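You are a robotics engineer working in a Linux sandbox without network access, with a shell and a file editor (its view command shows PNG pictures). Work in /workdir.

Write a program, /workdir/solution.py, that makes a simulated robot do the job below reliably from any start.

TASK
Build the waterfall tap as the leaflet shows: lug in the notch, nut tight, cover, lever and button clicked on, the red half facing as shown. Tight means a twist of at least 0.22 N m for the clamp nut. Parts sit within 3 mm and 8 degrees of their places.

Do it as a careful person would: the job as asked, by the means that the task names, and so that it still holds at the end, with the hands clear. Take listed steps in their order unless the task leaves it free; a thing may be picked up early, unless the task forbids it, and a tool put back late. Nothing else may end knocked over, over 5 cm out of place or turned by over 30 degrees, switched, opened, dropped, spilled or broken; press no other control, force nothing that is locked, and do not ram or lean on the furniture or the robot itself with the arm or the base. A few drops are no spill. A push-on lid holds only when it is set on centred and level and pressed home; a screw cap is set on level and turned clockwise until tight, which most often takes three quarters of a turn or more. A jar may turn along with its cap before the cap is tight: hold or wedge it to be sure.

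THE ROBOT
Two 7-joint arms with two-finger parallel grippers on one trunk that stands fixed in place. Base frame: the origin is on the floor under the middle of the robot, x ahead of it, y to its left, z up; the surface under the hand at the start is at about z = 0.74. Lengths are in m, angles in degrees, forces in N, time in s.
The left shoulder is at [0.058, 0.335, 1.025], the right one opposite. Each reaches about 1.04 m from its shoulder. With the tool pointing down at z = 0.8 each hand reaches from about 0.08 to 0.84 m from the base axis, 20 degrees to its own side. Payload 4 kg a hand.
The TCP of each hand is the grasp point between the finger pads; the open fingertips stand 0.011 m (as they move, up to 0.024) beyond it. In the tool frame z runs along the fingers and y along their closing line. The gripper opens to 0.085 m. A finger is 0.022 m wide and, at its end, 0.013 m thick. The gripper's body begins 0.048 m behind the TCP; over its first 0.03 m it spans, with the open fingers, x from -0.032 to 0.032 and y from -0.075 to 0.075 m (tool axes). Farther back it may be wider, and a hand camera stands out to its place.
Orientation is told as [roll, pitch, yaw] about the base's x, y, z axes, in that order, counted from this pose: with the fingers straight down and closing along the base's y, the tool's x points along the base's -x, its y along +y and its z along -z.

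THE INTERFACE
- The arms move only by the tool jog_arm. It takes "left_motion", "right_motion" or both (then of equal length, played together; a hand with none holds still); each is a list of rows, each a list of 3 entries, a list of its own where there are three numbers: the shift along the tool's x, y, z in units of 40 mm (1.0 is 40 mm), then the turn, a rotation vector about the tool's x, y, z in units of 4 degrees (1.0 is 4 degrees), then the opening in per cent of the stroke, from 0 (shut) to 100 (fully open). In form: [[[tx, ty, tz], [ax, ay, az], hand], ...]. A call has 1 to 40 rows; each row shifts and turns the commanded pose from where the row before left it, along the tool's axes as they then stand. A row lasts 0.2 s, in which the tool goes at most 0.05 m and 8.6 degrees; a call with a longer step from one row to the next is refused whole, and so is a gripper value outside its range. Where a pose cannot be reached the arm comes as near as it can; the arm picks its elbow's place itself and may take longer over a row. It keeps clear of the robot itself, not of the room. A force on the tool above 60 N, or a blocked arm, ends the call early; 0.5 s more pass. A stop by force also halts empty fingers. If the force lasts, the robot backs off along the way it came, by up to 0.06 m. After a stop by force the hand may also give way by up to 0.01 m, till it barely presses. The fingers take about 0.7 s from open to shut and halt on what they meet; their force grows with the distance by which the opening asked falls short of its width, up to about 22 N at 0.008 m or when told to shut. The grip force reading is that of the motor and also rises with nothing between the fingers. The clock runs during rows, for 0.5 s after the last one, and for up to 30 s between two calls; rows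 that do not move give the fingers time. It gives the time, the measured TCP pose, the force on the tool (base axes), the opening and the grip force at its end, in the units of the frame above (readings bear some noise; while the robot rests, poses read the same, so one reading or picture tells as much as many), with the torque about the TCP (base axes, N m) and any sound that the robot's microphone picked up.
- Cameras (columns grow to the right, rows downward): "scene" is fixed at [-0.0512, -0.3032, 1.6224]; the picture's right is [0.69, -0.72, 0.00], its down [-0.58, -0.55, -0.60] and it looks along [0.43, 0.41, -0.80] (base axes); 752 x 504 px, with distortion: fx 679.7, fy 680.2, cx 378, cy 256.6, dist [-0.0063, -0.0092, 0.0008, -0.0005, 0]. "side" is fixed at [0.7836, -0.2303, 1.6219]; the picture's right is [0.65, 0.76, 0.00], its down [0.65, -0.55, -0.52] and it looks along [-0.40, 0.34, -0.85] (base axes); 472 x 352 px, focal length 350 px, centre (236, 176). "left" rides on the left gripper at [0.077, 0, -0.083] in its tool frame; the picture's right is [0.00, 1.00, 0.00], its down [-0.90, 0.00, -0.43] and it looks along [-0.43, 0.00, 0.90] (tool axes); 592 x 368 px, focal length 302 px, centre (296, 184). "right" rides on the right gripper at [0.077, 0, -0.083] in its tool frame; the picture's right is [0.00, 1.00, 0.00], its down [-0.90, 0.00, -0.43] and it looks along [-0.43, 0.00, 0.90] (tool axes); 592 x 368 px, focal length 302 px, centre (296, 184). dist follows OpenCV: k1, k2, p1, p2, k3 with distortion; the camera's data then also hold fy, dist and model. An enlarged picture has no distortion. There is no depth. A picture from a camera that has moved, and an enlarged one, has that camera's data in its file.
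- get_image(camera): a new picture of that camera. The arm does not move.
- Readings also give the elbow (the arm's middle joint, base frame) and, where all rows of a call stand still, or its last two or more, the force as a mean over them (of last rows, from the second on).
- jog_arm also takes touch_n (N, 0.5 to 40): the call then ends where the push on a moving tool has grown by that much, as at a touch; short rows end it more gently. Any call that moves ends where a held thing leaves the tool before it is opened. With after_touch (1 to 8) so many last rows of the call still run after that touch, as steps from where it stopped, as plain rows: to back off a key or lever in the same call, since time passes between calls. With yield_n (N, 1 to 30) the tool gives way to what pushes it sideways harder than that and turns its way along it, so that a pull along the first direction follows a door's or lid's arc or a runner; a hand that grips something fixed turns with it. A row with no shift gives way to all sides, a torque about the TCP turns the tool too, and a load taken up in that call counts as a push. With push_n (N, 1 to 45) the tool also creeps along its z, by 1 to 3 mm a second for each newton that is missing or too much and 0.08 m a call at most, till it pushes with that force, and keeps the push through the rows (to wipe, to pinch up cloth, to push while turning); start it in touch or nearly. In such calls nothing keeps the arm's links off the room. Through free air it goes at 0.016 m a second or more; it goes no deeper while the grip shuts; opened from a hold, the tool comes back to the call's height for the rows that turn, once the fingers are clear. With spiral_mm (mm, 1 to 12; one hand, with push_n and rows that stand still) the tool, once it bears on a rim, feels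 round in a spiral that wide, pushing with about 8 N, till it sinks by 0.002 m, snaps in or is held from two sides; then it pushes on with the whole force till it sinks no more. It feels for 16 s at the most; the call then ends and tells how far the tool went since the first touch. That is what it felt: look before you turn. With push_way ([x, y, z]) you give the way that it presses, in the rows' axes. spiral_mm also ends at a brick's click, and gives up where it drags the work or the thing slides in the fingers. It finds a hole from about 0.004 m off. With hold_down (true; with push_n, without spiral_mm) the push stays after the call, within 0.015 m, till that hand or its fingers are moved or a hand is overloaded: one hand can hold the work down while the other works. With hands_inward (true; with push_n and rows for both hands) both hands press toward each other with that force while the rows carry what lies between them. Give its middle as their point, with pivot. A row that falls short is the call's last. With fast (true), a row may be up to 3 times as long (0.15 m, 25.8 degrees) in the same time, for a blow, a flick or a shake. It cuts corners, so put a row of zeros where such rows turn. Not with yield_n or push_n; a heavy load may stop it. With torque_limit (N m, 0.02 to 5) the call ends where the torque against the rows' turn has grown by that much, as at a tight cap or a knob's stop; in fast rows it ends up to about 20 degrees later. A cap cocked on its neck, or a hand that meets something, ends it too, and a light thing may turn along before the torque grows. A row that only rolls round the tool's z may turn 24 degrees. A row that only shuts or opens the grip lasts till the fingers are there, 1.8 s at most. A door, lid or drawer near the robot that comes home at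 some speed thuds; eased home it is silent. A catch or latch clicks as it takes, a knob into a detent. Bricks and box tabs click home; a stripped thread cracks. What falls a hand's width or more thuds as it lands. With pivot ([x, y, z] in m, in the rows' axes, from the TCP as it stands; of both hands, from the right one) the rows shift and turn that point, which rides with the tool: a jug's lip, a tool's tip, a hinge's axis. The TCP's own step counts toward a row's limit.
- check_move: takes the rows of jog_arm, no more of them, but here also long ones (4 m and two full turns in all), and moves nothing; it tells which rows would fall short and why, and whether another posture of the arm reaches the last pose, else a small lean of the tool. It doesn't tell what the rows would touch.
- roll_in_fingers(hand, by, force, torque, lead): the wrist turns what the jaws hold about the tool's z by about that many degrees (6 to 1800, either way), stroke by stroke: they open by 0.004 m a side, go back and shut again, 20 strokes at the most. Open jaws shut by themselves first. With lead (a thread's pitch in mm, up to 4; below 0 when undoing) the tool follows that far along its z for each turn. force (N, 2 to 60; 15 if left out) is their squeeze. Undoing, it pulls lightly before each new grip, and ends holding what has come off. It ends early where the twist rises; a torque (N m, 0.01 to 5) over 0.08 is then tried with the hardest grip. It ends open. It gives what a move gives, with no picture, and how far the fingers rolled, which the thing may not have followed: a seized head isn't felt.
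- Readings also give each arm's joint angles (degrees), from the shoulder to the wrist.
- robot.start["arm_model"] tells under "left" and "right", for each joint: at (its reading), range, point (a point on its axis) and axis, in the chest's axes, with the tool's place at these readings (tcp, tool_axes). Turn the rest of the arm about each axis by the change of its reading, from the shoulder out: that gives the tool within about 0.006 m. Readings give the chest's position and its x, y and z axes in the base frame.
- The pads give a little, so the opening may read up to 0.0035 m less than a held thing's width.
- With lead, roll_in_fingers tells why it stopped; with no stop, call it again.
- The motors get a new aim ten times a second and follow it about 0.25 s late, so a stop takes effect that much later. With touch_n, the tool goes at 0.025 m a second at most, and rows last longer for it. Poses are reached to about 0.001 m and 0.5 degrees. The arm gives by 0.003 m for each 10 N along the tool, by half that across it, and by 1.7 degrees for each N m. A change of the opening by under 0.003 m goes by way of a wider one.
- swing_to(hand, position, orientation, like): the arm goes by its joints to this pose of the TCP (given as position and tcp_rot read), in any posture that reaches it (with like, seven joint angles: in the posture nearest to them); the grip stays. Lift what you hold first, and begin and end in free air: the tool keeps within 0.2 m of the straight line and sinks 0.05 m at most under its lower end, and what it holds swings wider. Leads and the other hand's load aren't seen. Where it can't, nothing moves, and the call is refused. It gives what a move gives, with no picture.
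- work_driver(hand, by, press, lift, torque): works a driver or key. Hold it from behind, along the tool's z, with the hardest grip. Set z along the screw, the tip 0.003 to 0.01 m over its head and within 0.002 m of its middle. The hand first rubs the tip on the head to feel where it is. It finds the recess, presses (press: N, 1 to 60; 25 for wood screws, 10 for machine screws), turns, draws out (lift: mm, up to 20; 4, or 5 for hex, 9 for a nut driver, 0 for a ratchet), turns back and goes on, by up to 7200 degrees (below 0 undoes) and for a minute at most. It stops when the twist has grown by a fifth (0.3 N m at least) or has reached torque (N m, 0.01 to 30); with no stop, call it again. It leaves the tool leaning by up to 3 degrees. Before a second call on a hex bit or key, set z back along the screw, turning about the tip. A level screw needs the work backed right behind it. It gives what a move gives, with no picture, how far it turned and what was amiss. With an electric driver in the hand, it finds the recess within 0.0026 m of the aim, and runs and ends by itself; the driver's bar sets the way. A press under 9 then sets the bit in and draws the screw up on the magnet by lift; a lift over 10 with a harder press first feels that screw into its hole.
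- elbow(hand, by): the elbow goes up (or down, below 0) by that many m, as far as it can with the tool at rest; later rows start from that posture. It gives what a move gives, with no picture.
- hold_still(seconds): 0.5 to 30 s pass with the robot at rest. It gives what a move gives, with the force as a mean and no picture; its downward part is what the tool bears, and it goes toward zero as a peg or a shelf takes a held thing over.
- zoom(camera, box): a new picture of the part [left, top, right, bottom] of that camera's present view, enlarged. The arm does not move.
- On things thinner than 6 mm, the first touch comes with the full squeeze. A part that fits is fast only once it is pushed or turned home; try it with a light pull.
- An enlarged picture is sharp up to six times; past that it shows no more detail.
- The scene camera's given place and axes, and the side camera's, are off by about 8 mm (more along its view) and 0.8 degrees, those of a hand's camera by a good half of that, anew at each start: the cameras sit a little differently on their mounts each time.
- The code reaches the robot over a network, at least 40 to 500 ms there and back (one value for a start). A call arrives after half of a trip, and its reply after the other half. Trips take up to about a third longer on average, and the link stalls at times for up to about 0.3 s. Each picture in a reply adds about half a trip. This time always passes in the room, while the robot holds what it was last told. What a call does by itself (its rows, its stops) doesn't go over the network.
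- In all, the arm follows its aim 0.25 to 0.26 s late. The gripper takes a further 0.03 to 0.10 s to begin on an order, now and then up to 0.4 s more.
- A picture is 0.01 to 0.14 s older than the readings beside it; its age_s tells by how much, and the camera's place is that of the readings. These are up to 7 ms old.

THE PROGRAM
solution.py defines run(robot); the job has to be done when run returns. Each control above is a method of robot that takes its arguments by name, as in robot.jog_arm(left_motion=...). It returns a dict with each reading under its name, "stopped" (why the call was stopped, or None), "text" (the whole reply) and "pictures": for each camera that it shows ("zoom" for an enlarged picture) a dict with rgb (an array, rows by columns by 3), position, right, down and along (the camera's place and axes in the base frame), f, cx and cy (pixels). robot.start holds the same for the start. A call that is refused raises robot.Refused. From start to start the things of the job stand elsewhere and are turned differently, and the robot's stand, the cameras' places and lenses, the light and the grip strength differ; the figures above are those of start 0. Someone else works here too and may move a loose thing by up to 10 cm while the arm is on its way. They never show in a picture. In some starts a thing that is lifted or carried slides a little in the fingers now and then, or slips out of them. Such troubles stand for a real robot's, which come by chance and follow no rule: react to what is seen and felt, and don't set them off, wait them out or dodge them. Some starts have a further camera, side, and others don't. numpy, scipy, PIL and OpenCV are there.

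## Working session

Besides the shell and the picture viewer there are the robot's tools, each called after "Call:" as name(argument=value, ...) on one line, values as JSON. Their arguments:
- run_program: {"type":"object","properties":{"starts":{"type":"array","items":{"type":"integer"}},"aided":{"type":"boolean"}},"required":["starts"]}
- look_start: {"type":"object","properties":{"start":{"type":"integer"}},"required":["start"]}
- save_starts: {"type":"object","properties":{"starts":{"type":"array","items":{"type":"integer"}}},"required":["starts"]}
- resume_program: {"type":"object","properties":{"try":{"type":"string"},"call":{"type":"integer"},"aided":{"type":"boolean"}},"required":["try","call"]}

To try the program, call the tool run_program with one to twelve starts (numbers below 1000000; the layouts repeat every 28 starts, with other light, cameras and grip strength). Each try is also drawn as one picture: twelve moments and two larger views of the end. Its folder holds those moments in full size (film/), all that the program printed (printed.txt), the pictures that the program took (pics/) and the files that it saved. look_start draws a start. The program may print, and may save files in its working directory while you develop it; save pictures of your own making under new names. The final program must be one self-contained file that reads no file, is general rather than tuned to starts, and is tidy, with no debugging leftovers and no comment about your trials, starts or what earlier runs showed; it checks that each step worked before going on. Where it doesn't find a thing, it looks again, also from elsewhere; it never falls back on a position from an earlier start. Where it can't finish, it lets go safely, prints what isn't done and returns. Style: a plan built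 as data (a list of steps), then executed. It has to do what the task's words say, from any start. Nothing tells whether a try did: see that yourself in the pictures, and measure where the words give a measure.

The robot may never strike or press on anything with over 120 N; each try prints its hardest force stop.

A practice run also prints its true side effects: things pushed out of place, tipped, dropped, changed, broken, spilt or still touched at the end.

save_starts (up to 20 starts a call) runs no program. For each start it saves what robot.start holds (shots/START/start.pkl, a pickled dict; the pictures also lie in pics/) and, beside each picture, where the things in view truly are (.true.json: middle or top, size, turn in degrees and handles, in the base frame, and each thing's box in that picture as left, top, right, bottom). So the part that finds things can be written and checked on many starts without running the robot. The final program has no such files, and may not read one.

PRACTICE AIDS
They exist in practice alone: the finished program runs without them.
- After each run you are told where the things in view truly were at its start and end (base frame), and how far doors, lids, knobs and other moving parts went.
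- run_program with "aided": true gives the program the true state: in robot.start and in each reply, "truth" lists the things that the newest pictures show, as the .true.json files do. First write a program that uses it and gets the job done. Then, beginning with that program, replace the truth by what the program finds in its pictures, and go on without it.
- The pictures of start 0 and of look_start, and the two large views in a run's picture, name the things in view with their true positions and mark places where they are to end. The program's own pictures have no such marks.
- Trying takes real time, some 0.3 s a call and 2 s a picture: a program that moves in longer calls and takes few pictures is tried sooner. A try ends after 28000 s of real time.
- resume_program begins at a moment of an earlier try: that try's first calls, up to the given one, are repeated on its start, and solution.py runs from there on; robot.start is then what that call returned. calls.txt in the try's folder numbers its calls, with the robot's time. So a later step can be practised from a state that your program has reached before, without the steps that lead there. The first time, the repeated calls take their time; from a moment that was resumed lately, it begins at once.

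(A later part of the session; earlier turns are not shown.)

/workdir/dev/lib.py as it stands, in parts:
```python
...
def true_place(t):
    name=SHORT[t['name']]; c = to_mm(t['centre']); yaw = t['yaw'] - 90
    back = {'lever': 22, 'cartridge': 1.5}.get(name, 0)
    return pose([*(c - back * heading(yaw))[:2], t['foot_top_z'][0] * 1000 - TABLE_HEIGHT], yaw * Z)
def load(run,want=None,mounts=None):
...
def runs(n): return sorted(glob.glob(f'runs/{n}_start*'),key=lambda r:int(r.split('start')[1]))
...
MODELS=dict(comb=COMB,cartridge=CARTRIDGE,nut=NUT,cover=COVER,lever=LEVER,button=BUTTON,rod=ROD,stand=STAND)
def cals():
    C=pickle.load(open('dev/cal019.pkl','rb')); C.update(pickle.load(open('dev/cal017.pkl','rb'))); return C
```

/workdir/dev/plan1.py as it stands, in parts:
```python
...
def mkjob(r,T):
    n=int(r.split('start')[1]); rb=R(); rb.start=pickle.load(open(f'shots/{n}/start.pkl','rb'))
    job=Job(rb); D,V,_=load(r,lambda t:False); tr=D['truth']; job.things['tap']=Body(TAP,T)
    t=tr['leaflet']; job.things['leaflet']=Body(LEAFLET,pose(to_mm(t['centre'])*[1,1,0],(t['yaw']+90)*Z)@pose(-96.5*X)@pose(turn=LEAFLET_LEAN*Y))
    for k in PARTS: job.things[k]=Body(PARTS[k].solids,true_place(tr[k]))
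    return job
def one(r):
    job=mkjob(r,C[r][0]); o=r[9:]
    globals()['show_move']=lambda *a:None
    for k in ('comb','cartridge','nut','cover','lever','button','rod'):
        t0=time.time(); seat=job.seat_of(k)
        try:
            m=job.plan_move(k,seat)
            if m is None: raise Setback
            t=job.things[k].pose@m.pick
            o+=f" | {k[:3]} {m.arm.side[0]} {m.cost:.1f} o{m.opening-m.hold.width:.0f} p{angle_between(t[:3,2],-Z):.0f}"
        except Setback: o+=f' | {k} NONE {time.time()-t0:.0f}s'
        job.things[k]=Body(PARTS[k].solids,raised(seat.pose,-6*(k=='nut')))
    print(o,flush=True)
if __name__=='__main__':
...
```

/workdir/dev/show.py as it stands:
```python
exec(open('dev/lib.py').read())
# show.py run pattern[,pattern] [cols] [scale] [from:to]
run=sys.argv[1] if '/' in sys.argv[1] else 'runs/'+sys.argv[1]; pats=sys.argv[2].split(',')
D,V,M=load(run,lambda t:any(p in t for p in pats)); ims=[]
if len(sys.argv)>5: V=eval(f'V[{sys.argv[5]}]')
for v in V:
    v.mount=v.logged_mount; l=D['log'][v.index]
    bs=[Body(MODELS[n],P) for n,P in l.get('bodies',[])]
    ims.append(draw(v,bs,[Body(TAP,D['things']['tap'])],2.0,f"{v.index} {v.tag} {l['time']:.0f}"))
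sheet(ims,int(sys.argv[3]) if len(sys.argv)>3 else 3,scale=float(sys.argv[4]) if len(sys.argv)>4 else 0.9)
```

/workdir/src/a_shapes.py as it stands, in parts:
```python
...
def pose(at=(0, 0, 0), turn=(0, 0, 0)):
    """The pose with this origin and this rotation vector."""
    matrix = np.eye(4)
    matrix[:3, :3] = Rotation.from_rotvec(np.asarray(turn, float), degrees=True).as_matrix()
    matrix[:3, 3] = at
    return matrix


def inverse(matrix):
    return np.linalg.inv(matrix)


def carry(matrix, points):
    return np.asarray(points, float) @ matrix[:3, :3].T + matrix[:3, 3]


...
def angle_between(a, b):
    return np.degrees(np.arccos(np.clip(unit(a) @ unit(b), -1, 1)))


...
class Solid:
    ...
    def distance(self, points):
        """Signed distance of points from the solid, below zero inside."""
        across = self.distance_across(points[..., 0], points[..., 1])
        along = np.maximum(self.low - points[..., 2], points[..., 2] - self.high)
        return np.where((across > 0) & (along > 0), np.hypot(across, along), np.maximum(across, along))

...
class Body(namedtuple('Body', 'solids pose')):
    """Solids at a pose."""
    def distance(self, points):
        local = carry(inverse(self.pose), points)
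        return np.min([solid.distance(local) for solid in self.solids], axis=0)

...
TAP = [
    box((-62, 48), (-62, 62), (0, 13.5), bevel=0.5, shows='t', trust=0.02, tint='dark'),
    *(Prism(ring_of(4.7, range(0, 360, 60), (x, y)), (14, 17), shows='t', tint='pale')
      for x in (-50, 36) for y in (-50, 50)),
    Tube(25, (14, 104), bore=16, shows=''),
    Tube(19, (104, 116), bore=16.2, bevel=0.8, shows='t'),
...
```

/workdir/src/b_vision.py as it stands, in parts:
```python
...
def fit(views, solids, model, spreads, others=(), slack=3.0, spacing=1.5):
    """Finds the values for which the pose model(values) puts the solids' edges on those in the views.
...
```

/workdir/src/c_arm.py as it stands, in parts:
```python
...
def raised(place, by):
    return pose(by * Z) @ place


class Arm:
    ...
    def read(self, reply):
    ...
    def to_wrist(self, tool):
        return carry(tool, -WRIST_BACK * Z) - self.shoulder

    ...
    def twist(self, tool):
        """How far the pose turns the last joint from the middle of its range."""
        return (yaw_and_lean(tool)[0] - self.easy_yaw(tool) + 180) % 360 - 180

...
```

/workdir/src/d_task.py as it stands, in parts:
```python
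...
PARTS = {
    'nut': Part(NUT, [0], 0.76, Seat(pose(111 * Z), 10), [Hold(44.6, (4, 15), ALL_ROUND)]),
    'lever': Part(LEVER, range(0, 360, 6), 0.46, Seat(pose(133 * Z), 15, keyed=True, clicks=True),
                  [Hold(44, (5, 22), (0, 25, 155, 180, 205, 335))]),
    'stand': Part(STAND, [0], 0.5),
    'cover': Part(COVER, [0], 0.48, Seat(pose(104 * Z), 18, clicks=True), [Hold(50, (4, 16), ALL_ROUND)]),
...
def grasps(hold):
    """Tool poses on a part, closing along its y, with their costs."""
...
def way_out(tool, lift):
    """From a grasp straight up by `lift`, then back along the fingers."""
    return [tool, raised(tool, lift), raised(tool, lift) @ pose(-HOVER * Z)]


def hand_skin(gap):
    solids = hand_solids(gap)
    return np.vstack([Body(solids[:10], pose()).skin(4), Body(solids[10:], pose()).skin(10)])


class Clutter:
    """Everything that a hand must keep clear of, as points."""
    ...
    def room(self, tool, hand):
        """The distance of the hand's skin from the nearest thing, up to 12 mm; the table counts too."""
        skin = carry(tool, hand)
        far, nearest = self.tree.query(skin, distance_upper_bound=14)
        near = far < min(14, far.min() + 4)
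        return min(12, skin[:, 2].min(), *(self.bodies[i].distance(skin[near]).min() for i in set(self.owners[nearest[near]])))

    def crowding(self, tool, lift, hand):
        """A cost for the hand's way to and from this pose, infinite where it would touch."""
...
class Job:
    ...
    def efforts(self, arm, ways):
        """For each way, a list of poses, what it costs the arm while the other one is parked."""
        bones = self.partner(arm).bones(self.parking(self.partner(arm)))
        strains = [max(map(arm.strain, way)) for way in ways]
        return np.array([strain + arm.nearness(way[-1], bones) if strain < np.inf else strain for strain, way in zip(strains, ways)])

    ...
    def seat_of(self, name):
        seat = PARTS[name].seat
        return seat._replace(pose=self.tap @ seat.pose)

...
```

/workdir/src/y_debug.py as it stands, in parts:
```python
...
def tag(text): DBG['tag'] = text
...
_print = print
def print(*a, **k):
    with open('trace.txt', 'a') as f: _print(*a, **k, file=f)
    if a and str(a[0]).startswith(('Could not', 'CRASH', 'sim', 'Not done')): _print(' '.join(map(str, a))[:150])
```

```bash
cd /workdir; sort -t t -k3 -n trace.txt | cut -c1-200; rm trace.txt; sed -i 's/    print(o,flush=True)/    _print(o,flush=True)/' dev/plan1.py
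```

```text
start0 | com l 4.6 o16 p12 | car l 2.2 o16 p0 | nut l 2.1 o16 p0 | cov r 2.2 o16 p0 | lev r 2.0 o16 p0 | but r 3.1 o16 p0 | rod l 4.8 o16 p0
start1 | com l 2.5 o16 p0 | car l 2.1 o16 p0 | nut r 2.4 o16 p0 | cov r 2.4 o16 p0 | lev r 2.5 o16 p0 | but l 4.3 o16 p0 | rod l 5.2 o16 p0
start2 | com r 4.1 o16 p0 | car r 3.3 o16 p0 | nut l 2.5 o16 p0 | cov l 2.6 o16 p0 | lev l 2.5 o16 p0 | but r 2.9 o16 p0 | rod l 5.0 o16 p0
start3 | com l 2.5 o16 p0 | car r 2.1 o16 p0 | nut l 1.9 o16 p0 | cov r 2.2 o16 p0 | lev l 2.2 o16 p0 | but r 4.7 o16 p12 | rod l 4.9 o16 p0
start4 | com l 2.3 o16 p0 | car r 2.6 o16 p0 | nut l 1.9 o16 p0 | cov r 2.1 o16 p0 | lev r 2.1 o16 p0 | but l 2.9 o16 p0 | rod l 5.0 o16 p0
start5 | com l 2.4 o16 p0 | car l 2.1 o16 p0 | nut l 2.6 o16 p0 | cov r 2.2 o16 p0 | lev r 2.0 o16 p0 | but r 2.7 o16 p0 | rod l 4.8 o16 p0
start6 | com r 4.3 o16 p12 | car l 2.9 o16 p0 | nut l 2.3 o16 p0 | cov r 2.5 o16 p0 | lev r 2.4 o16 p0 | but r 3.3 o16 p0 | rod l 5.6 o16 p0
start7 | com l 2.6 o16 p0 | car l 2.4 o16 p0 | nut l 2.2 o16 p0 | cov l 3.5 o16 p0 | lev r 2.1 o16 p0 | but r 6.7 o16 p12 | rod l 5.1 o16 p0
start8 | com r 2.6 o16 p0 | car l 3.1 o16 p0 | nut l 4.1 o16 p12 | cov r 2.3 o16 p0 | lev r 1.9 o16 p0 | but r 10.4 o16 p32 | rod l 5.2 o16 p0
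start9 | com l 3.3 o16 p0 | car l 2.5 o16 p0 | nut l 2.2 o16 p0 | cov r 2.2 o16 p0 | lev r 2.6 o16 p0 | but r 3.0 o16 p0 | rod l 5.6 o16 p0
start10 | com l 5.6 o16 p12 | car l 2.0 o16 p0 | nut l 2.1 o16 p0 | cov r 2.1 o16 p0 | lev r 2.0 o16 p0 | but r 3.1 o16 p0 | rod l 4.7 o16 p0
start11 | com l 2.3 o16 p0 | car l 2.0 o16 p0 | nut l 2.2 o16 p0 | cov r 2.3 o16 p0 | lev r 2.3 o16 p0 | but l 3.5 o16 p0 | rod l 5.0 o16 p0
start12 | com r 2.0 o16 p0 | car l 2.2 o16 p0 | nut l 2.0 o16 p0 | cov r 2.1 o16 p0 | lev r 4.9 o16 p12 | but r 3.1 o16 p0 | rod l 5.1 o16 p0
start13 | com r 3.7 o16 p0 | car r 2.6 o16 p0 | nut l 2.4 o16 p0 | cov r 2.5 o16 p0 | lev r 1.9 o16 p0 | but r 3.1 o16 p0 | rod l 4.9 o16 p0
start14 | com l 2.5 o16 p0 | car l 2.4 o16 p0 | nut l 2.1 o16 p0 | cov r 2.5 o16 p0 | lev r 2.5 o16 p0 | but r 3.0 o16 p0 | rod l 5.6 o16 p0
start16 | com r 3.5 o16 p0 | car l 5.2 o16 p12 | nut r 3.5 o16 p0 | cov r 2.8 o16 p0 | lev r 3.4 o16 p0 | button NONE 5s | rod NONE 17s
start17 | com l 2.3 o16 p0 | car l 2.6 o16 p0 | nut l 2.5 o16 p0 | cov r 2.6 o16 p0 | lev r 2.3 o16 p0 | but r 2.6 o16 p0 | rod r 4.9 o16 p0
start19 | com r 3.4 o16 p0 | car l 3.7 o16 p0 | nut l 2.6 o16 p0 | cov l 2.4 o16 p0 | lev r 2.6 o16 p0 | but r 9.4 o8 p12 | rod l 5.4 o16 p0
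start22 | com l 4.4 o16 p0 | car r 2.0 o16 p0 | nut l 1.9 o16 p0 | cov r 2.0 o16 p0 | lev r 2.9 o16 p0 | but l 5.0 o16 p0 | rod l 4.9 o16 p0
start23 | com l 2.4 o16 p0 | car r 4.7 o16 p0 | nut r 3.5 o16 p0 | cov r 4.2 o16 p12 | lev l 2.6 o16 p0 | but r 3.6 o16 p0 | rod l 5.3 o16 p0
```

Call:
run_program(starts=[2,8,10,13,15,18], aided=true)

```text
start 2: the program ran to its end; ended at 882 s after 350 calls; force stops 0; side effects: none; picture: runs/024_start2/film.png
truly, at the start (base frame, m): flow comb middle [0.523, 0.096, 0.753], turned 20.0 degrees; tap cartridge middle [0.639, -0.076, 0.775], turned 74.0 degrees; pop-up rod middle [0.425, 0.127, 0.79], turned -95.0 degrees; clamp nut middle [0.664, 0.221, 0.748], turned -82.0 degrees; dome cover middle [0.447, -0.066, 0.753], turned -172.0 degrees; mixer lever middle [0.54, -0.064, 0.752], turned -152.0 degrees; red and blue index button middle [0.38, -0.039, 0.747], turned -78.0 degrees; rod stand middle [0.425, 0.128, 0.756], turned -95.0 degrees
truly, at the end (base frame, m): flow comb middle [0.43, 0.019, 0.815], turned -89.0 degrees; tap cartridge middle [0.503, 0.02, 0.851], turned -91.0 degrees; pop-up rod middle [0.547, 0.02, 0.8], turned 160.0 degrees; clamp nut middle [0.505, 0.02, 0.853], turned -22.0 degrees; dome cover middle [0.505, 0.02, 0.857], turned -113.0 degrees; mixer lever middle [0.483, 0.02, 0.885], turned -90.0 degrees; red and blue index button middle [0.505, 0.02, 0.899], turned -91.0 degrees; rod stand middle [0.425, 0.128, 0.756], turned -95.0 degrees
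sim 881.6 real 1163 pictures 85 calls 267 max left elbow y 0.4241 swings 12

start 8: the program ran to its end; ended at 985 s after 361 calls; force stops 0; side effects: none; picture: runs/024_start8/film.png
truly, at the start (base frame, m): flow comb middle [0.399, -0.05, 0.753], turned -118.0 degrees; tap cartridge middle [0.308, -0.222, 0.775], turned -143.0 degrees; pop-up rod middle [0.446, 0.119, 0.79], turned -91.0 degrees; clamp nut middle [0.277, -0.09, 0.748], turned 27.0 degrees; dome cover middle [0.513, -0.038, 0.753], turned -125.0 degrees; mixer lever middle [0.486, -0.368, 0.752], turned -4.0 degrees; red and blue index button middle [0.479, -0.102, 0.747], turned 123.0 degrees; rod stand middle [0.445, 0.12, 0.756], turned -91.0 degrees; leaflet middle [0.718, -0.246, 0.873], turned -99.0 degrees
truly, at the end (base frame, m): flow comb middle [0.33, -0.13, 0.815], turned -90.0 degrees; tap cartridge middle [0.403, -0.13, 0.851], turned -88.0 degrees; pop-up rod middle [0.447, -0.131, 0.8], turned -106.0 degrees; clamp nut middle [0.405, -0.13, 0.853], turned 29.0 degrees; dome cover middle [0.405, -0.13, 0.857], turned -56.0 degrees; mixer lever middle [0.383, -0.13, 0.885], turned -90.0 degrees; red and blue index button middle [0.405, -0.13, 0.899], turned -90.0 degrees; rod stand middle [0.446, 0.12, 0.756], turned -91.0 degrees
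sim 984.4 real 1265 pictures 87 calls 276 max left elbow y 0.3849 swings 12

start 10: the program ran to its end; ended at 946 s after 385 calls; force stops 0; side effects: none; picture: runs/024_start10/film.png
truly, at the start (base frame, m): flow comb middle [0.287, 0.192, 0.753], turned 145.0 degrees; tap cartridge middle [0.343, 0.119, 0.775], turned -71.0 degrees; pop-up rod middle [0.364, 0.222, 0.79], turned -116.0 degrees; clamp nut middle [0.5, 0.074, 0.748], turned 170.0 degrees; dome cover middle [0.356, -0.083, 0.753], turned -106.0 degrees; mixer lever middle [0.386, -0.285, 0.752], turned -25.0 degrees; red and blue index button middle [0.337, -0.197, 0.747], turned -41.0 degrees; rod stand middle [0.364, 0.223, 0.756], turned -116.0 degrees; leaflet middle [0.746, 0.101, 0.873], turned -99.0 degrees
truly, at the end (base frame, m): flow comb middle [0.33, 0.02, 0.815], turned 90.0 degrees; tap cartridge middle [0.403, 0.02, 0.851], turned -90.0 degrees; pop-up rod middle [0.364, 0.222, 0.79], turned -116.0 degrees; clamp nut middle [0.405, 0.02, 0.853], turned 168.0 degrees; dome cover middle [0.405, 0.02, 0.857], turned -16.0 degrees; mixer lever middle [0.383, 0.02, 0.885], turned -89.0 degrees; red and blue index button middle [0.326, -0.079, 0.747], turned 102.0 degrees; rod stand middle [0.364, 0.223, 0.756], turned -116.0 degrees
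Could not click the cover on: the fingers missed the cover
Could not click the button in, red half to the left: stopped in row 12 (right hand): the held thing left the tool; the commanded pose is now the measu
Could not click the button in, red half to the left: the button is not in sight
Not done: click the button in, red half to the left; set the rod into its guide; take the hands clear
sim 945.5 real 1230 pictures 99 calls 287 max left elbow y 0.4916 swings 12

start 13: the program ran to its end; ended at 666 s after 273 calls; force stops 0; side effects: none; picture: runs/024_start13/film.png
truly, at the start (base frame, m): flow comb middle [0.389, -0.157, 0.753], turned 21.0 degrees; tap cartridge middle [0.546, -0.202, 0.775], turned 45.0 degrees; pop-up rod middle [0.364, 0.139, 0.79], turned -127.0 degrees; clamp nut middle [0.566, 0.14, 0.748], turned -87.0 degrees; dome cover middle [0.581, -0.096, 0.753], turned -90.0 degrees; mixer lever middle [0.413, -0.277, 0.752], turned -111.0 degrees; red and blue index button middle [0.594, -0.283, 0.747], turned 22.0 degrees; rod stand middle [0.365, 0.14, 0.756], turned -127.0 degrees; leaflet middle [0.783, -0.087, 0.873], turned -84.0 degrees
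truly, at the end (base frame, m): flow comb middle [0.387, -0.16, 0.753], turned 19.0 degrees; tap cartridge middle [0.546, -0.202, 0.775], turned 45.0 degrees; pop-up rod middle [0.364, 0.139, 0.79], turned -127.0 degrees; clamp nut middle [0.566, 0.14, 0.748], turned -87.0 degrees; dome cover middle [0.581, -0.096, 0.753], turned -90.0 degrees; mixer lever middle [0.413, -0.277, 0.752], turned -111.0 degrees; red and blue index button middle [0.594, -0.283, 0.747], turned 22.0 degrees; rod stand middle [0.365, 0.14, 0.756], turned -127.0 degrees; leaflet middle [0.783, -0.087, 0.873], turned -84.0 degrees
Could not set the comb into the spout: the arm fell short
Could not set the comb into the spout: the arm fell short
Could not set the comb into the spout: the arm fell short
Could not set the comb into the spout: the arm fell short
Could not set the comb into the spout: the arm fell short
Not done: set the comb into the spout; set the cartridge in, lug in the notch; set the nut on; tighten the nut; click the cover on; click the lever on
sim 665.7 real 819 pictures 59 calls 216 max left elbow y 0.4479 swings 12

start 15: the program ran to its end; ended at 975 s after 363 calls; force stops 0; side effects: none; picture: runs/024_start15/film.png
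truly, at the start (base frame, m): flow comb middle [0.585, 0.001, 0.753], turned -36.0 degrees; tap cartridge middle [0.477, -0.11, 0.775], turned 7.0 degrees; pop-up rod middle [0.433, 0.287, 0.79], turned -54.0 degrees; clamp nut middle [0.379, 0.079, 0.748], turned 2.0 degrees; dome cover middle [0.523, -0.205, 0.753], turned -179.0 degrees; mixer lever middle [0.439, -0.302, 0.752], turned -44.0 degrees; red and blue index button middle [0.594, -0.06, 0.747], turned -139.0 degrees; leaflet middle [0.758, -0.004, 0.873], turned -82.0 degrees; rod stand middle [0.431, 0.288, 0.756], turned -54.0 degrees
truly, at the end (base frame, m): flow comb middle [0.43, 0.02, 0.815], turned -91.0 degrees; tap cartridge middle [0.503, 0.02, 0.851], turned -90.0 degrees; pop-up rod middle [0.546, 0.019, 0.8], turned 20.0 degrees; clamp nut middle [0.505, 0.02, 0.853], turned 84.0 degrees; dome cover middle [0.505, 0.02, 0.857], turned -150.0 degrees; mixer lever middle [0.483, 0.02, 0.885], turned -90.0 degrees; red and blue index button middle [0.505, 0.02, 0.899], turned -90.0 degrees; rod stand middle [0.431, 0.287, 0.756], turned -54.0 degrees
sim 974.8 real 1238 pictures 93 calls 272 max left elbow y 0.4367 swings 10

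start 18: the program ran to its end; ended at 917 s after 403 calls; force stops 0; side effects: none; picture: runs/024_start18/film.png
truly, at the start (base frame, m): flow comb middle [0.455, 0.116, 0.753], turned -96.0 degrees; tap cartridge middle [0.65, -0.241, 0.775], turned 40.0 degrees; pop-up rod middle [0.512, 0.069, 0.79], turned -103.0 degrees; clamp nut middle [0.587, 0.179, 0.748], turned 167.0 degrees; dome cover middle [0.439, -0.131, 0.753], turned 165.0 degrees; mixer lever middle [0.548, -0.31, 0.752], turned -70.0 degrees; red and blue index button middle [0.476, 0.003, 0.747], turned 172.0 degrees; rod stand middle [0.512, 0.07, 0.756], turned -103.0 degrees; leaflet middle [0.862, -0.041, 0.873], turned -80.0 degrees
truly, at the end (base frame, m): flow comb middle [0.479, -0.08, 0.815], turned -90.0 degrees; tap cartridge middle [0.553, -0.081, 0.851], turned -88.0 degrees; pop-up rod middle [0.597, -0.08, 0.8], turned 147.0 degrees; clamp nut middle [0.555, -0.08, 0.853], turned -129.0 degrees; dome cover middle [0.555, -0.08, 0.857], turned 120.0 degrees; mixer lever middle [0.533, -0.081, 0.885], turned -90.0 degrees; red and blue index button middle [0.555, -0.081, 0.899], turned -91.0 degrees; rod stand middle [0.512, 0.071, 0.756], turned -103.0 degrees
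Could not click the lever on: the fingers missed the lever
sim 916.8 real 1227 pictures 102 calls 303 max left elbow y 0.3985 swings 10
```

```bash
cd /workdir; grep -A12 "plan comb" runs/024_start13/trace.txt | head -8 | cut -c1-330; echo; grep -A12 "plan button" runs/024_start10/trace.txt | cut -c1-200; echo; grep -B3 -A3 "missed" runs/024_start1[08]/trace.txt | cut -c22-200; grep -h -A12 "plan rod" runs/024_start{2,8}/trace.txt | cut -c1-220
```

```text
[211] plan comb right cost 3.74 open 48.00 pitch 0.00 twists 71 -50 len 382 430
[216] pick comb comb like 0.64 [ 388.8  -157.59    0.  ] err [-0.2 -0.6  0. ] yaw -180 tilt 0
[242]   witness 4.29 165.00 32.00 [149.38 -18.26 328.06] -80.17
Could not set the comb into the spout: the arm fell short
    [272] recover r [ 389.8 -157.2   40.8] F[-0.6  0.6  0.2] gap 32.0 | row 18 (right hand): touch | 
[318] find comb comb like 0.58 [ 389.33 -157.46    0.  ] err [-0.7  0.5  0. ] yaw 180 tilt 0
[318] plan comb right cost 3.61 open 48.00 pitch 0.00 twists 71 -50 len 383 430
[323] pick comb comb like 0.64 [ 389.6  -157.87    0.  ] err [-0.4  0.1  0. ] yaw 179 tilt 0

[731] plan button right cost 3.08 open 35.00 pitch 0.00 twists 13 -58 len 313 535
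[749] pick button button like 0.83 [ 336.48 -197.26    0.  ] err [-0.5 -0.3  0. ] yaw -0 tilt 0
    [772] insert button r [404.   20.9 210.8] F[0.6 0.4 0. ] gap 0.0 | row 12 (right hand): the held thing left the tool | heard: thud
Could not click the button in, red half to the left: stopped in row 12 (right hand): the held thing left the tool; the commanded pose is now the measured one
[805] find button button like 0.28 [325.   -78.32   0.  ] err [-1.   0.7  0. ] yaw 143 tilt 180
[820] find button button like 0.07 [222.75  96.37   0.  ] err [-103.2  175.4    0. ] yaw -102 tilt 180
[859] find button button like 0.28 [323.8  -77.66   0.  ] err [-2.2  1.3  0. ] yaw -43 tilt 180
[876] find button button like 0.20 [366.12  80.88   0.  ] err [ 40.1 159.9   0. ] yaw -12 tilt 180
[918] find button button like 0.29 [324.79 -78.39   0.  ] err [-1.2  0.6  0. ] yaw -33 tilt 180
[941] find button button like 0.07 [207.32   4.24   0.  ] err [-118.7   83.2    0. ] yaw -111 tilt 180
Could not click the button in, red half to the left: the button is not in sight
Not done: click the button in, red half to the left; set the rod into its guide; take the hands clear
sim 945.5 real 1230 pictures 99 calls 287 max left elbow y 0.4916 swings 12

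e.txt-time_s: 536.9 the twist at the wrist rose to the torque asked for [ 0.4  0.3 -4.5]
e.txt-[539] plan cover right cost 2.13 open 66.00 pitch 0.00 twists 53 17 len 390 517
e.txt-[555] pick cover cover like 0.76 [355.69 -84.05   0.  ] err [-0.3 -1.1  0. ] yaw -164 tilt 0
e.txt:Could not click the cover on: the fingers missed the cover
e.txt-[602] find cover cover like 0.70 [ 431.98 -124.76    0.  ] err [-1.  -0.8  0. ] yaw -164 tilt 0
e.txt-[602] plan cover right cost 2.20 open 66.00 pitch 0.00 twists -57 17 len 429 517
e.txt-[612] pick cover cover like 0.72 [ 431.98 -124.62    0.  ] err [-1.  -0.6  0. ] yaw -164 tilt 0

e.txt-[643]   seated cover like [0.68 0.63] fit [0.25 0.01 1.6 ] [ 0.04 -0.03 -0.  ] goal vs truth err [-0.  -0.8  0.2] yaw -75 tilt 0
e.txt-[643] plan lever right cost 2.30 open 60.00 pitch 0.00 twists 4 -39 len 514 588
e.txt-[651] pick lever lever like 0.50 [ 568.34 -302.31    0.  ] err [-0.3  0.2  0. ] yaw 0 tilt 0
e.txt:Could not click the lever on: the fingers missed the lever
e.txt-[692] find lever lever like 0.62 [ 620.71 -371.26    0.  ] err [-0.5 -0.9  0. ] yaw 1 tilt 0
e.txt-[692] plan lever right cost 2.40 open 60.00 pitch 0.00 twists 21 -39 len 566 588
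e.txt-[698] pick lever lever like 0.54 [ 620.96 -371.35    0.  ] err [-0.3 -1.   0. ] yaw 0 tilt 0
[794] plan rod right cost 4.98 open 30.00 pitch 1.53 twists 42 -48 len 600 623
[806] pick rod rod like 0.65 [425.11 127.34   4.  ] err [0.1 0.3 0. ] yaw -175 tilt 2
[834]   witness 4.17 120.00 32.00 [426.74 226.26 338.18] 125.39
[838]   load rod like [0.78 0.65] gap 14.00 scan [-0.5  0.6 -0.5] shift [-1.  -0.8 -0. ] turn [-0.1 -0.4  0. ] true [ -5.3   0.8 101.5] err [-2.   0.6  0.1] yaw -175 tilt 0
[850]   load rod like [0.75 0.68] gap 14.00 scan [0.  0.6 0.5] shift [ 0.5  0.4 -0.6] turn [-0.6  0.7 -0. ] true [ -6.2   0.3 102.5] err [-0.7 -0.3  1.7] yaw -175 tilt 1
    [866] insert rod r [553.2  19.  115.5] F[-0.4 -0.6  1.2] gap 14.0 | row 24 (right hand): touch | 
[866]   load rod like [0.69 0.55] gap 14.00 scan [ 0.  -1.2  0.5] shift [0.9 0.2 1.2] turn [-0.   0.7 -0. ] true [ -5.    0.4 101.5] err [-0.9 -0.4 -0.6] yaw -175 tilt 1
[866]   insert rod off [ 0.77  0.11 -1.09] click False
[872]   seated rod like [0.68 0.61] fit [-0.57  0.24  1.76] [-0.33 -0.39  0.  ] goal vs truth err [-0.7 -0.5  0.5] yaw -175 tilt 0
sim 881.6 real 1163 pictures 85 calls 267 max left elbow y 0.4241 swings 12
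--
[879] plan rod left cost 5.22 open 30.00 pitch 1.50 twists 57 62 len 472 625
[902] pick rod rod like 0.75 [445.11 119.21   4.01] err [-0.9  0.2  0. ] yaw -179 tilt 2
[930]   witness 4.17 -120.00 32.00 [ 325.57 -333.27  335.37] -94.87
[938]   load rod like [0.72 0.44] gap 14.10 scan [ 0.  -0.6 -4. ] shift [-6.4  0.3  0.1] turn [-0.1 -4.5 -0. ] true [ -5.    0.1 101.1] err [-7.2 -0.8  0.2] yaw -179 tilt 1
[951]   load rod like [0.72 0.49] gap 14.10 scan [-0.5 -1.2  5.5] shift [ 8.3 -0.8  1.5] turn [0.1 6.  0. ] true [ -8.8  -0.1 101.7] err [ 5.  -0.2 -0.4] yaw -179 tilt 4
[969]   load rod like [0.7  0.52] gap 14.10 scan [0.5 0.  0. ] shift [-0.2 -0.1 -1. ] turn [ 0.5 -0.5  0. ] true [ -3.4   0.7 101. ] err [-0.6  0.6 -0.5] yaw -179 tilt 2
[969]   insert rod off [ 0.19  0.23 -0.13] click False
[976]   seated rod like [0.63 0.41] fit [ 0.38 -0.02 -1.89] [ 0.73  0.42 -0.  ] goal vs truth err [ 0.2  0.4 -0.3] yaw -179 tilt 2
sim 984.4 real 1265 pictures 87 calls 276 max left elbow y 0.3849 swings 12
```

```bash
cd /workdir; export OMP_NUM_THREADS=1; python3 dev/show.py 024_start15 "seated" 4 0.66
```

```text
(no output)
```

View /workdir/v/a.png

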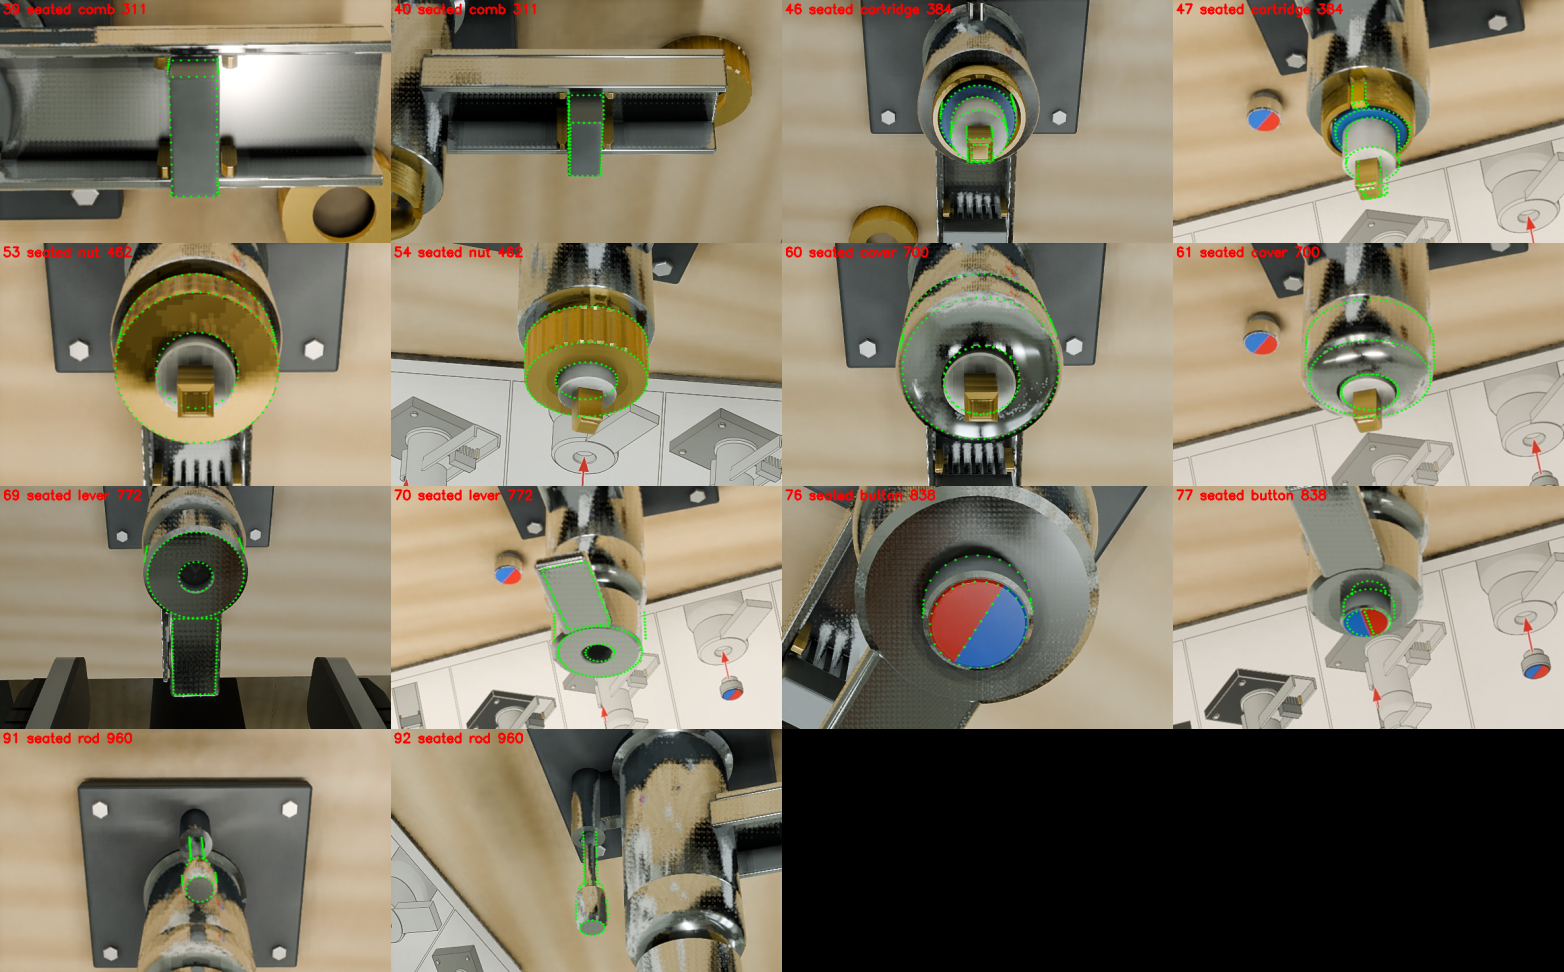

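```bash
cd /workdir; export OMP_NUM_THREADS=1; cat > dev/wit.py <<'E'
exec(open('dev/lib.py').read())
# image shift (mm, right/down) between the truth (tap axis) and pictures, for seated views
SEAT=dict(cartridge=76,nut=111,lever=133,button=151,cover=104)
for r in runs(sys.argv[1]):
    D,V,M=load(r,lambda t:t.startswith('seated')); T=D['things']['tap']; o=r[9:]+' tap %s'%T[:3,3].round(1)
    for i,v in enumerate(V):
        n=v.tag.split()[1]; l=D['log'][v.index]; v.mount=v.logged_mount
        if n not in ('nut','lever','button'): continue
        P=l['prior'].copy(); P[:2,3]=T[:2,3]; 
        others=[Body(TAP,T)]+[Body(MODELS[k],p) for k,p in l['things'].items() if k in MODELS and k!=n]
        C=v.camera
        Q=fit([v],MODELS[n],lambda x:pose(C[:3,:2]@x)@P,(5,5),others,3.0,0.8); d=(Q[:3,3]-P[:3,3])@C[:3,:2]
        o+=f" | {n[:3]} {v.side[0]}{'W' if i%2 else ' '} {d[0]:.1f} {d[1]:.1f}"
    print(o, {k:m.round(1) for k,m in D['mounts'].items()})
E
python3 dev/wit.py 024; python3 dev/show.py 024_start8 "insert rod" 4 0.66; cp v/a.png v/b.png;  python3 dev/show.py 024_start15 "insert rod" 4 0.66 :4;python3 -c "
import cv2,numpy as np
cv2.imwrite('v/a.png',np.vstack([cv2.imread('v/b.png'),cv2.imread('v/a.png')]))"
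```

```text
start2 tap [504.3  19.6   0.5] | nut l  -0.0 -0.2 | nut rW 0.8 -1.0 | lev l  -0.5 0.1 | lev rW 1.4 -0.9 | but r  -0.7 0.1 | but lW -0.2 -0.3 {'left': array([-2.5, -3.5,  3. , -0.3, -0.1,  0.1]), 'right': array([ 2.7, -4.7,  6. ,  0.3, -0.1,  0.1])}
start8 tap [ 405.2 -130.5   -0.3] | nut l  -0.1 0.1 | nut rW -0.2 -0.3 | lev r  -0.3 -0.0 | lev lW 0.5 0.3 | but r  0.2 0.4 | but lW -0.5 0.3 {'left': array([-6.6, -2.7,  0.7,  0.1, -0.2,  0.3]), 'right': array([ 0.9, -4.8, -2.9,  0.1, -0.1, -0. ])}
start10 tap [404.5  19.6   0.1] | nut l  -0.1 -0.3 | nut rW 0.3 -0.8 | lev r  -0.3 0.3 | lev lW 1.0 -0.4 {'left': array([ 3.1, -0.8, -2.5,  0.2,  0.5, -0.3]), 'right': array([ 2. , -0.2, -5.4,  0.1,  0.5,  0.2])}
start13 tap [454.7 -80.2  -0. ] {'left': array([-0.5,  1.4,  1.1,  0.5,  0.3, -0.2]), 'right': array([-3.5, -4.3, -3.4, -0.3,  0.2,  0.1])}
start15 tap [504.7  20.1   0.6] | nut l  0.2 -0.1 | nut rW -0.4 -0.1 | lev r  -0.5 -0.1 | lev lW -1.2 0.3 | but r  -0.5 0.2 | but lW -0.9 0.4 {'left': array([ 1.7,  0.6, -8.5, -0. , -0.1,  0.3]), 'right': array([ 1. , -5.1, 11.4, -0.1,  0. ,  0.2])}
start18 tap [555.  -80.8   0.2] | nut l  -0.0 -0.3 | nut rW 0.1 -0.9 | lev r  0.3 0.7 | lev lW -0.0 0.4 | but r  -0.9 -0.2 | but lW -0.2 0.4 {'left': array([ 0.1, -0. , -0.1, -0.3,  0.3, -0.7]), 'right': array([-5.5,  4. ,  1. , -0.3,  0.7,  0.2])}
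```

View /workdir/v/a.png

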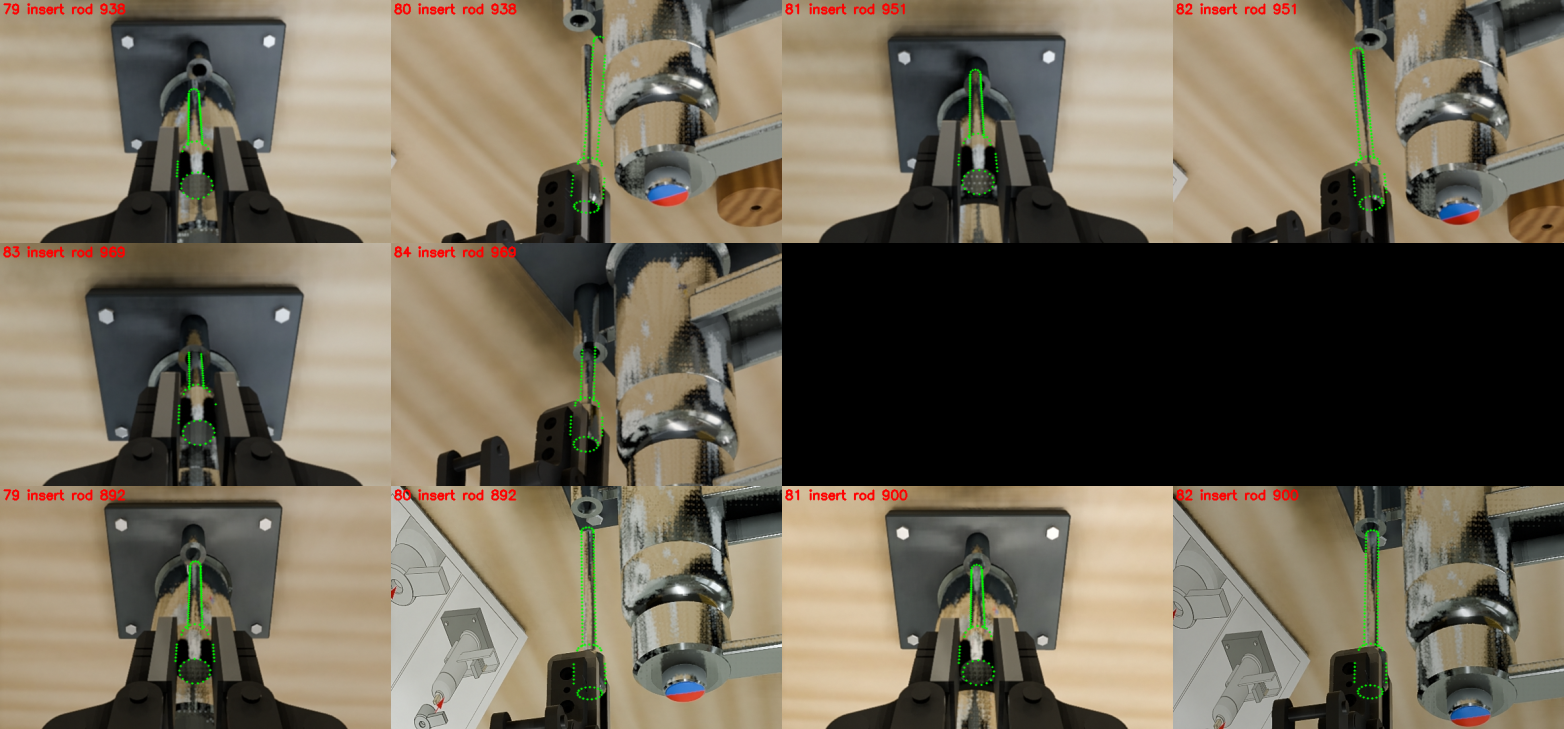

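```bash
cd /workdir; export OMP_NUM_THREADS=1; python3 - <<'E'
import json,glob,numpy as np
for n in range(28):
    T={}
    for f in glob.glob(f'shots/{n}/pics/*.true.json')+glob.glob(f'shots/{n}/*.true.json'):
        d=json.load(open(f)); 
        for t in (d if isinstance(d,list) else d.get('things',[])): T[t['name']]=t
    if n==0: print(T.keys())
E
python3 - <<'E'
exec(open('dev/lib.py').read())
C=cals()
for r in C:
    if r.endswith('start16') or r.endswith('start19') or r.endswith('start8'):
        T=C[r][0]; D,V,_=load(r,lambda t:False); print(r,T[:3,3],{k:carry(inverse(T),true_place(t)[:3,3])[:2].round().tolist()+[t['yaw']] for k,t in D['truth'].items() if k!='leaflet'})
E
ls shots | tr '\n' ' '
```

```text
dict_keys(['flow comb', 'tap cartridge', 'pop-up rod', 'clamp nut', 'dome cover', 'mixer lever', 'red and blue index button', 'rod stand', 'leaflet'])
runs/019_start16 [655.06 -80.47  -0.13] {'comb': [139.0, -66.0, -1.0], 'cartridge': [26.0, -310.0, -170.0], 'rod': [-90.0, -233.0, -75.0], 'nut': [39.0, -146.0, 149.0], 'cover': [93.0, 140.0, -86.0], 'lever': [-30.0, 153.0, -77.0], 'button': [87.0, 29.0, -14.0], 'stand': [-89.0, -234.0, -75.0]}
runs/017_start8 [ 405.08 -130.62   -0.07] {'comb': [6.0, -81.0, -118.0], 'cartridge': [96.0, 92.0, -143.0], 'rod': [-41.0, -250.0, -91.0], 'nut': [128.0, -41.0, 27.0], 'cover': [-108.0, -92.0, -125.0], 'lever': [-82.0, 216.0, -4.0], 'button': [-74.0, -28.0, 123.0], 'stand': [-40.0, -251.0, -91.0]}
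runs/017_start16 [655.06 -80.58  -0.54] {'comb': [139.0, -67.0, -1.0], 'cartridge': [26.0, -310.0, -170.0], 'rod': [-90.0, -234.0, -75.0], 'nut': [39.0, -147.0, 149.0], 'cover': [93.0, 139.0, -86.0], 'lever': [-30.0, 152.0, -77.0], 'button': [87.0, 28.0, -14.0], 'stand': [-89.0, -235.0, -75.0]}
runs/017_start19 [555.4   20.14   0.15] {'comb': [-68.0, 73.0, -95.0], 'cartridge': [-121.0, -20.0, -54.0], 'rod': [4.0, -170.0, -81.0], 'nut': [-125.0, -204.0, 63.0], 'cover': [111.0, -71.0, -5.0], 'lever': [-89.0, 194.0, -14.0], 'button': [75.0, 53.0, 4.0], 'stand': [5.0, -172.0, -81.0]}
0 1 10 11 12 13 14 15 16 17 18 19 2 20 21 22 23 24 25 26 27 3 4 5 6 7 8 9 
```

```bash
cd /workdir; export OMP_NUM_THREADS=1; cat > dev/t16.py <<'E'
__name__='x'
exec(open('dev/plan1.py').read())
C=cals(); r='runs/019_start16'; job=mkjob(r,C[r][0])
for k in ('comb','cartridge','nut','cover','lever'): job.things[k]=Body(PARTS[k].solids,job.seat_of(k).pose)
body=job.things['button']; cl=Clutter(job.others('button')); hold=PARTS['button'].holds[0]; seat=job.seat_of('button')
for cost,g in grasps(hold):
    hand=hand_skin(27); o=[]
    for s in hold.spins:
        t=body.pose@pose(turn=s*Z)@g; u=seat.pose@pose(turn=s*Z)@g
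        c=cl.crowding(t,16,hand)
        if c<np.inf: o.append((s,round(c,1),[(round(job.efforts(a,[way_out(t,16)])[0],1),round(job.efforts(a,[way_out(u,6)])[0],1),round(a.twist(t)),round(a.twist(u)),round(np.linalg.norm(a.to_wrist(way_out(u,6)[-1])))) for a in job.arms[1:]]))
    _print(round(cost,1),round(angle_between(g[:3,2],-Z)),[(a,float(b),[tuple(map(float,x)) for x in c]) for a,b,c in o][:3])
E
python3 dev/t16.py
```

```text
0.0 0 []
1.5 0 []
1.5 0 []
2.0 12 []
3.2 12 []
1.7 12 []
2.9 12 []
4.4 24 []
4.1 24 []
5.5 32 []
5.2 32 []
4.8 42 [(195, 0.7, [(1.5, inf, -102.0, 156.0, 433.0)])]
4.5 42 []
```

```bash
cd /workdir; export OMP_NUM_THREADS=1; cat >> dev/t16.py <<'E'
G=list(grasps(hold))
for cost,g in G[7:11]:
    best=[]
    for s in hold.spins:
        t=body.pose@pose(turn=s*Z)@g; sk=carry(t,hand); d={k:b.distance(sk) for k,b in job.things.items() if k!='button'}
        k=min(d,key=lambda k:d[k].min()); best.append((round(d[k].min(),1),s,k,hand[d[k].argmin()].round(),sk[:,2].min().round(1),[round(cl.room(p,hand),1) for p in way_out(t,16)]))
    _print(round(cost,1),sorted(best,key=lambda b:-b[0])[:2])
E
python3 dev/t16.py | tail -4 | sed 's/np.float64//g'
```

```text
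4.4 [((0.9), 195, 'tap', array([-20., -73., -28.]), (7.4), [(0.9), (-2.0), 12]), ((-1.5), 165, 'tap', array([-14.,  24., -30.]), (7.4), [(-1.5), (-2.5), 12])]
4.1 [((-1.6), 0, 'tap', array([ 18., -29., -28.]), (7.4), [(-1.6), (-2.4), 12]), ((-2.2), 315, 'tap', array([ 12., -46., -23.]), (7.4), [(-2.2), (-3.0), 12])]
5.5 [((6.0), 195, 'tap', array([-20., -73., -28.]), (7.4), [(6.0), (0.4), 12]), ((0.4), 180, 'tap', array([-20.,  37., -28.]), (7.4), [(0.4), (-2.4), 12])]
5.2 [((-0.9), 0, 'lever', array([ 92.,  25., -81.]), (7.4), [(-0.9), (-3.1), 12]), ((-1.9), 330, 'lever', array([108.,  -0., -72.]), (7.4), [(-1.9), (-2.5), 12])]
```

```bash
cd /workdir; export OMP_NUM_THREADS=1; cat >> dev/t16.py <<'E'
t=inverse(job.tap)@body.pose@pose(turn=195*Z)@G[9][1]
_print(t.round(2), carry(t,(-20,-73,-28)), (inverse(job.tap)@body.pose)[:3,3], angle_between(t[:3,2],-Z))
t=raised(body.pose@pose(turn=195*Z)@G[9][1],16); sk=carry(t,hand); d=job.things['tap'].distance(sk); _print(hand[d.argmin()],carry(inverse(job.tap),sk[d.argmin()]),d.min())
E
python3 dev/t16.py | tail -6 | sed 's/np.float64//g'
```

```text
5.2 [((-0.9), 0, 'lever', array([ 92.,  25., -81.]), (7.4), [(-0.9), (-3.1), 12]), ((-1.9), 330, 'lever', array([108.,  -0., -72.]), (7.4), [(-1.9), (-2.5), 12])]
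[[-0.   1.   0.  87. ]
 [ 0.8  0.  -0.5 30.9]
 [-0.5  0.  -0.8 33.6]
 [ 0.   0.   0.   1. ]] [14.1 27.5 67.9] [87.1 28.5  0.1] 32.0000000001834
[-13.  -22.7  -0.2] [64.5 19.6 56.6] 0.40945955104857745
```

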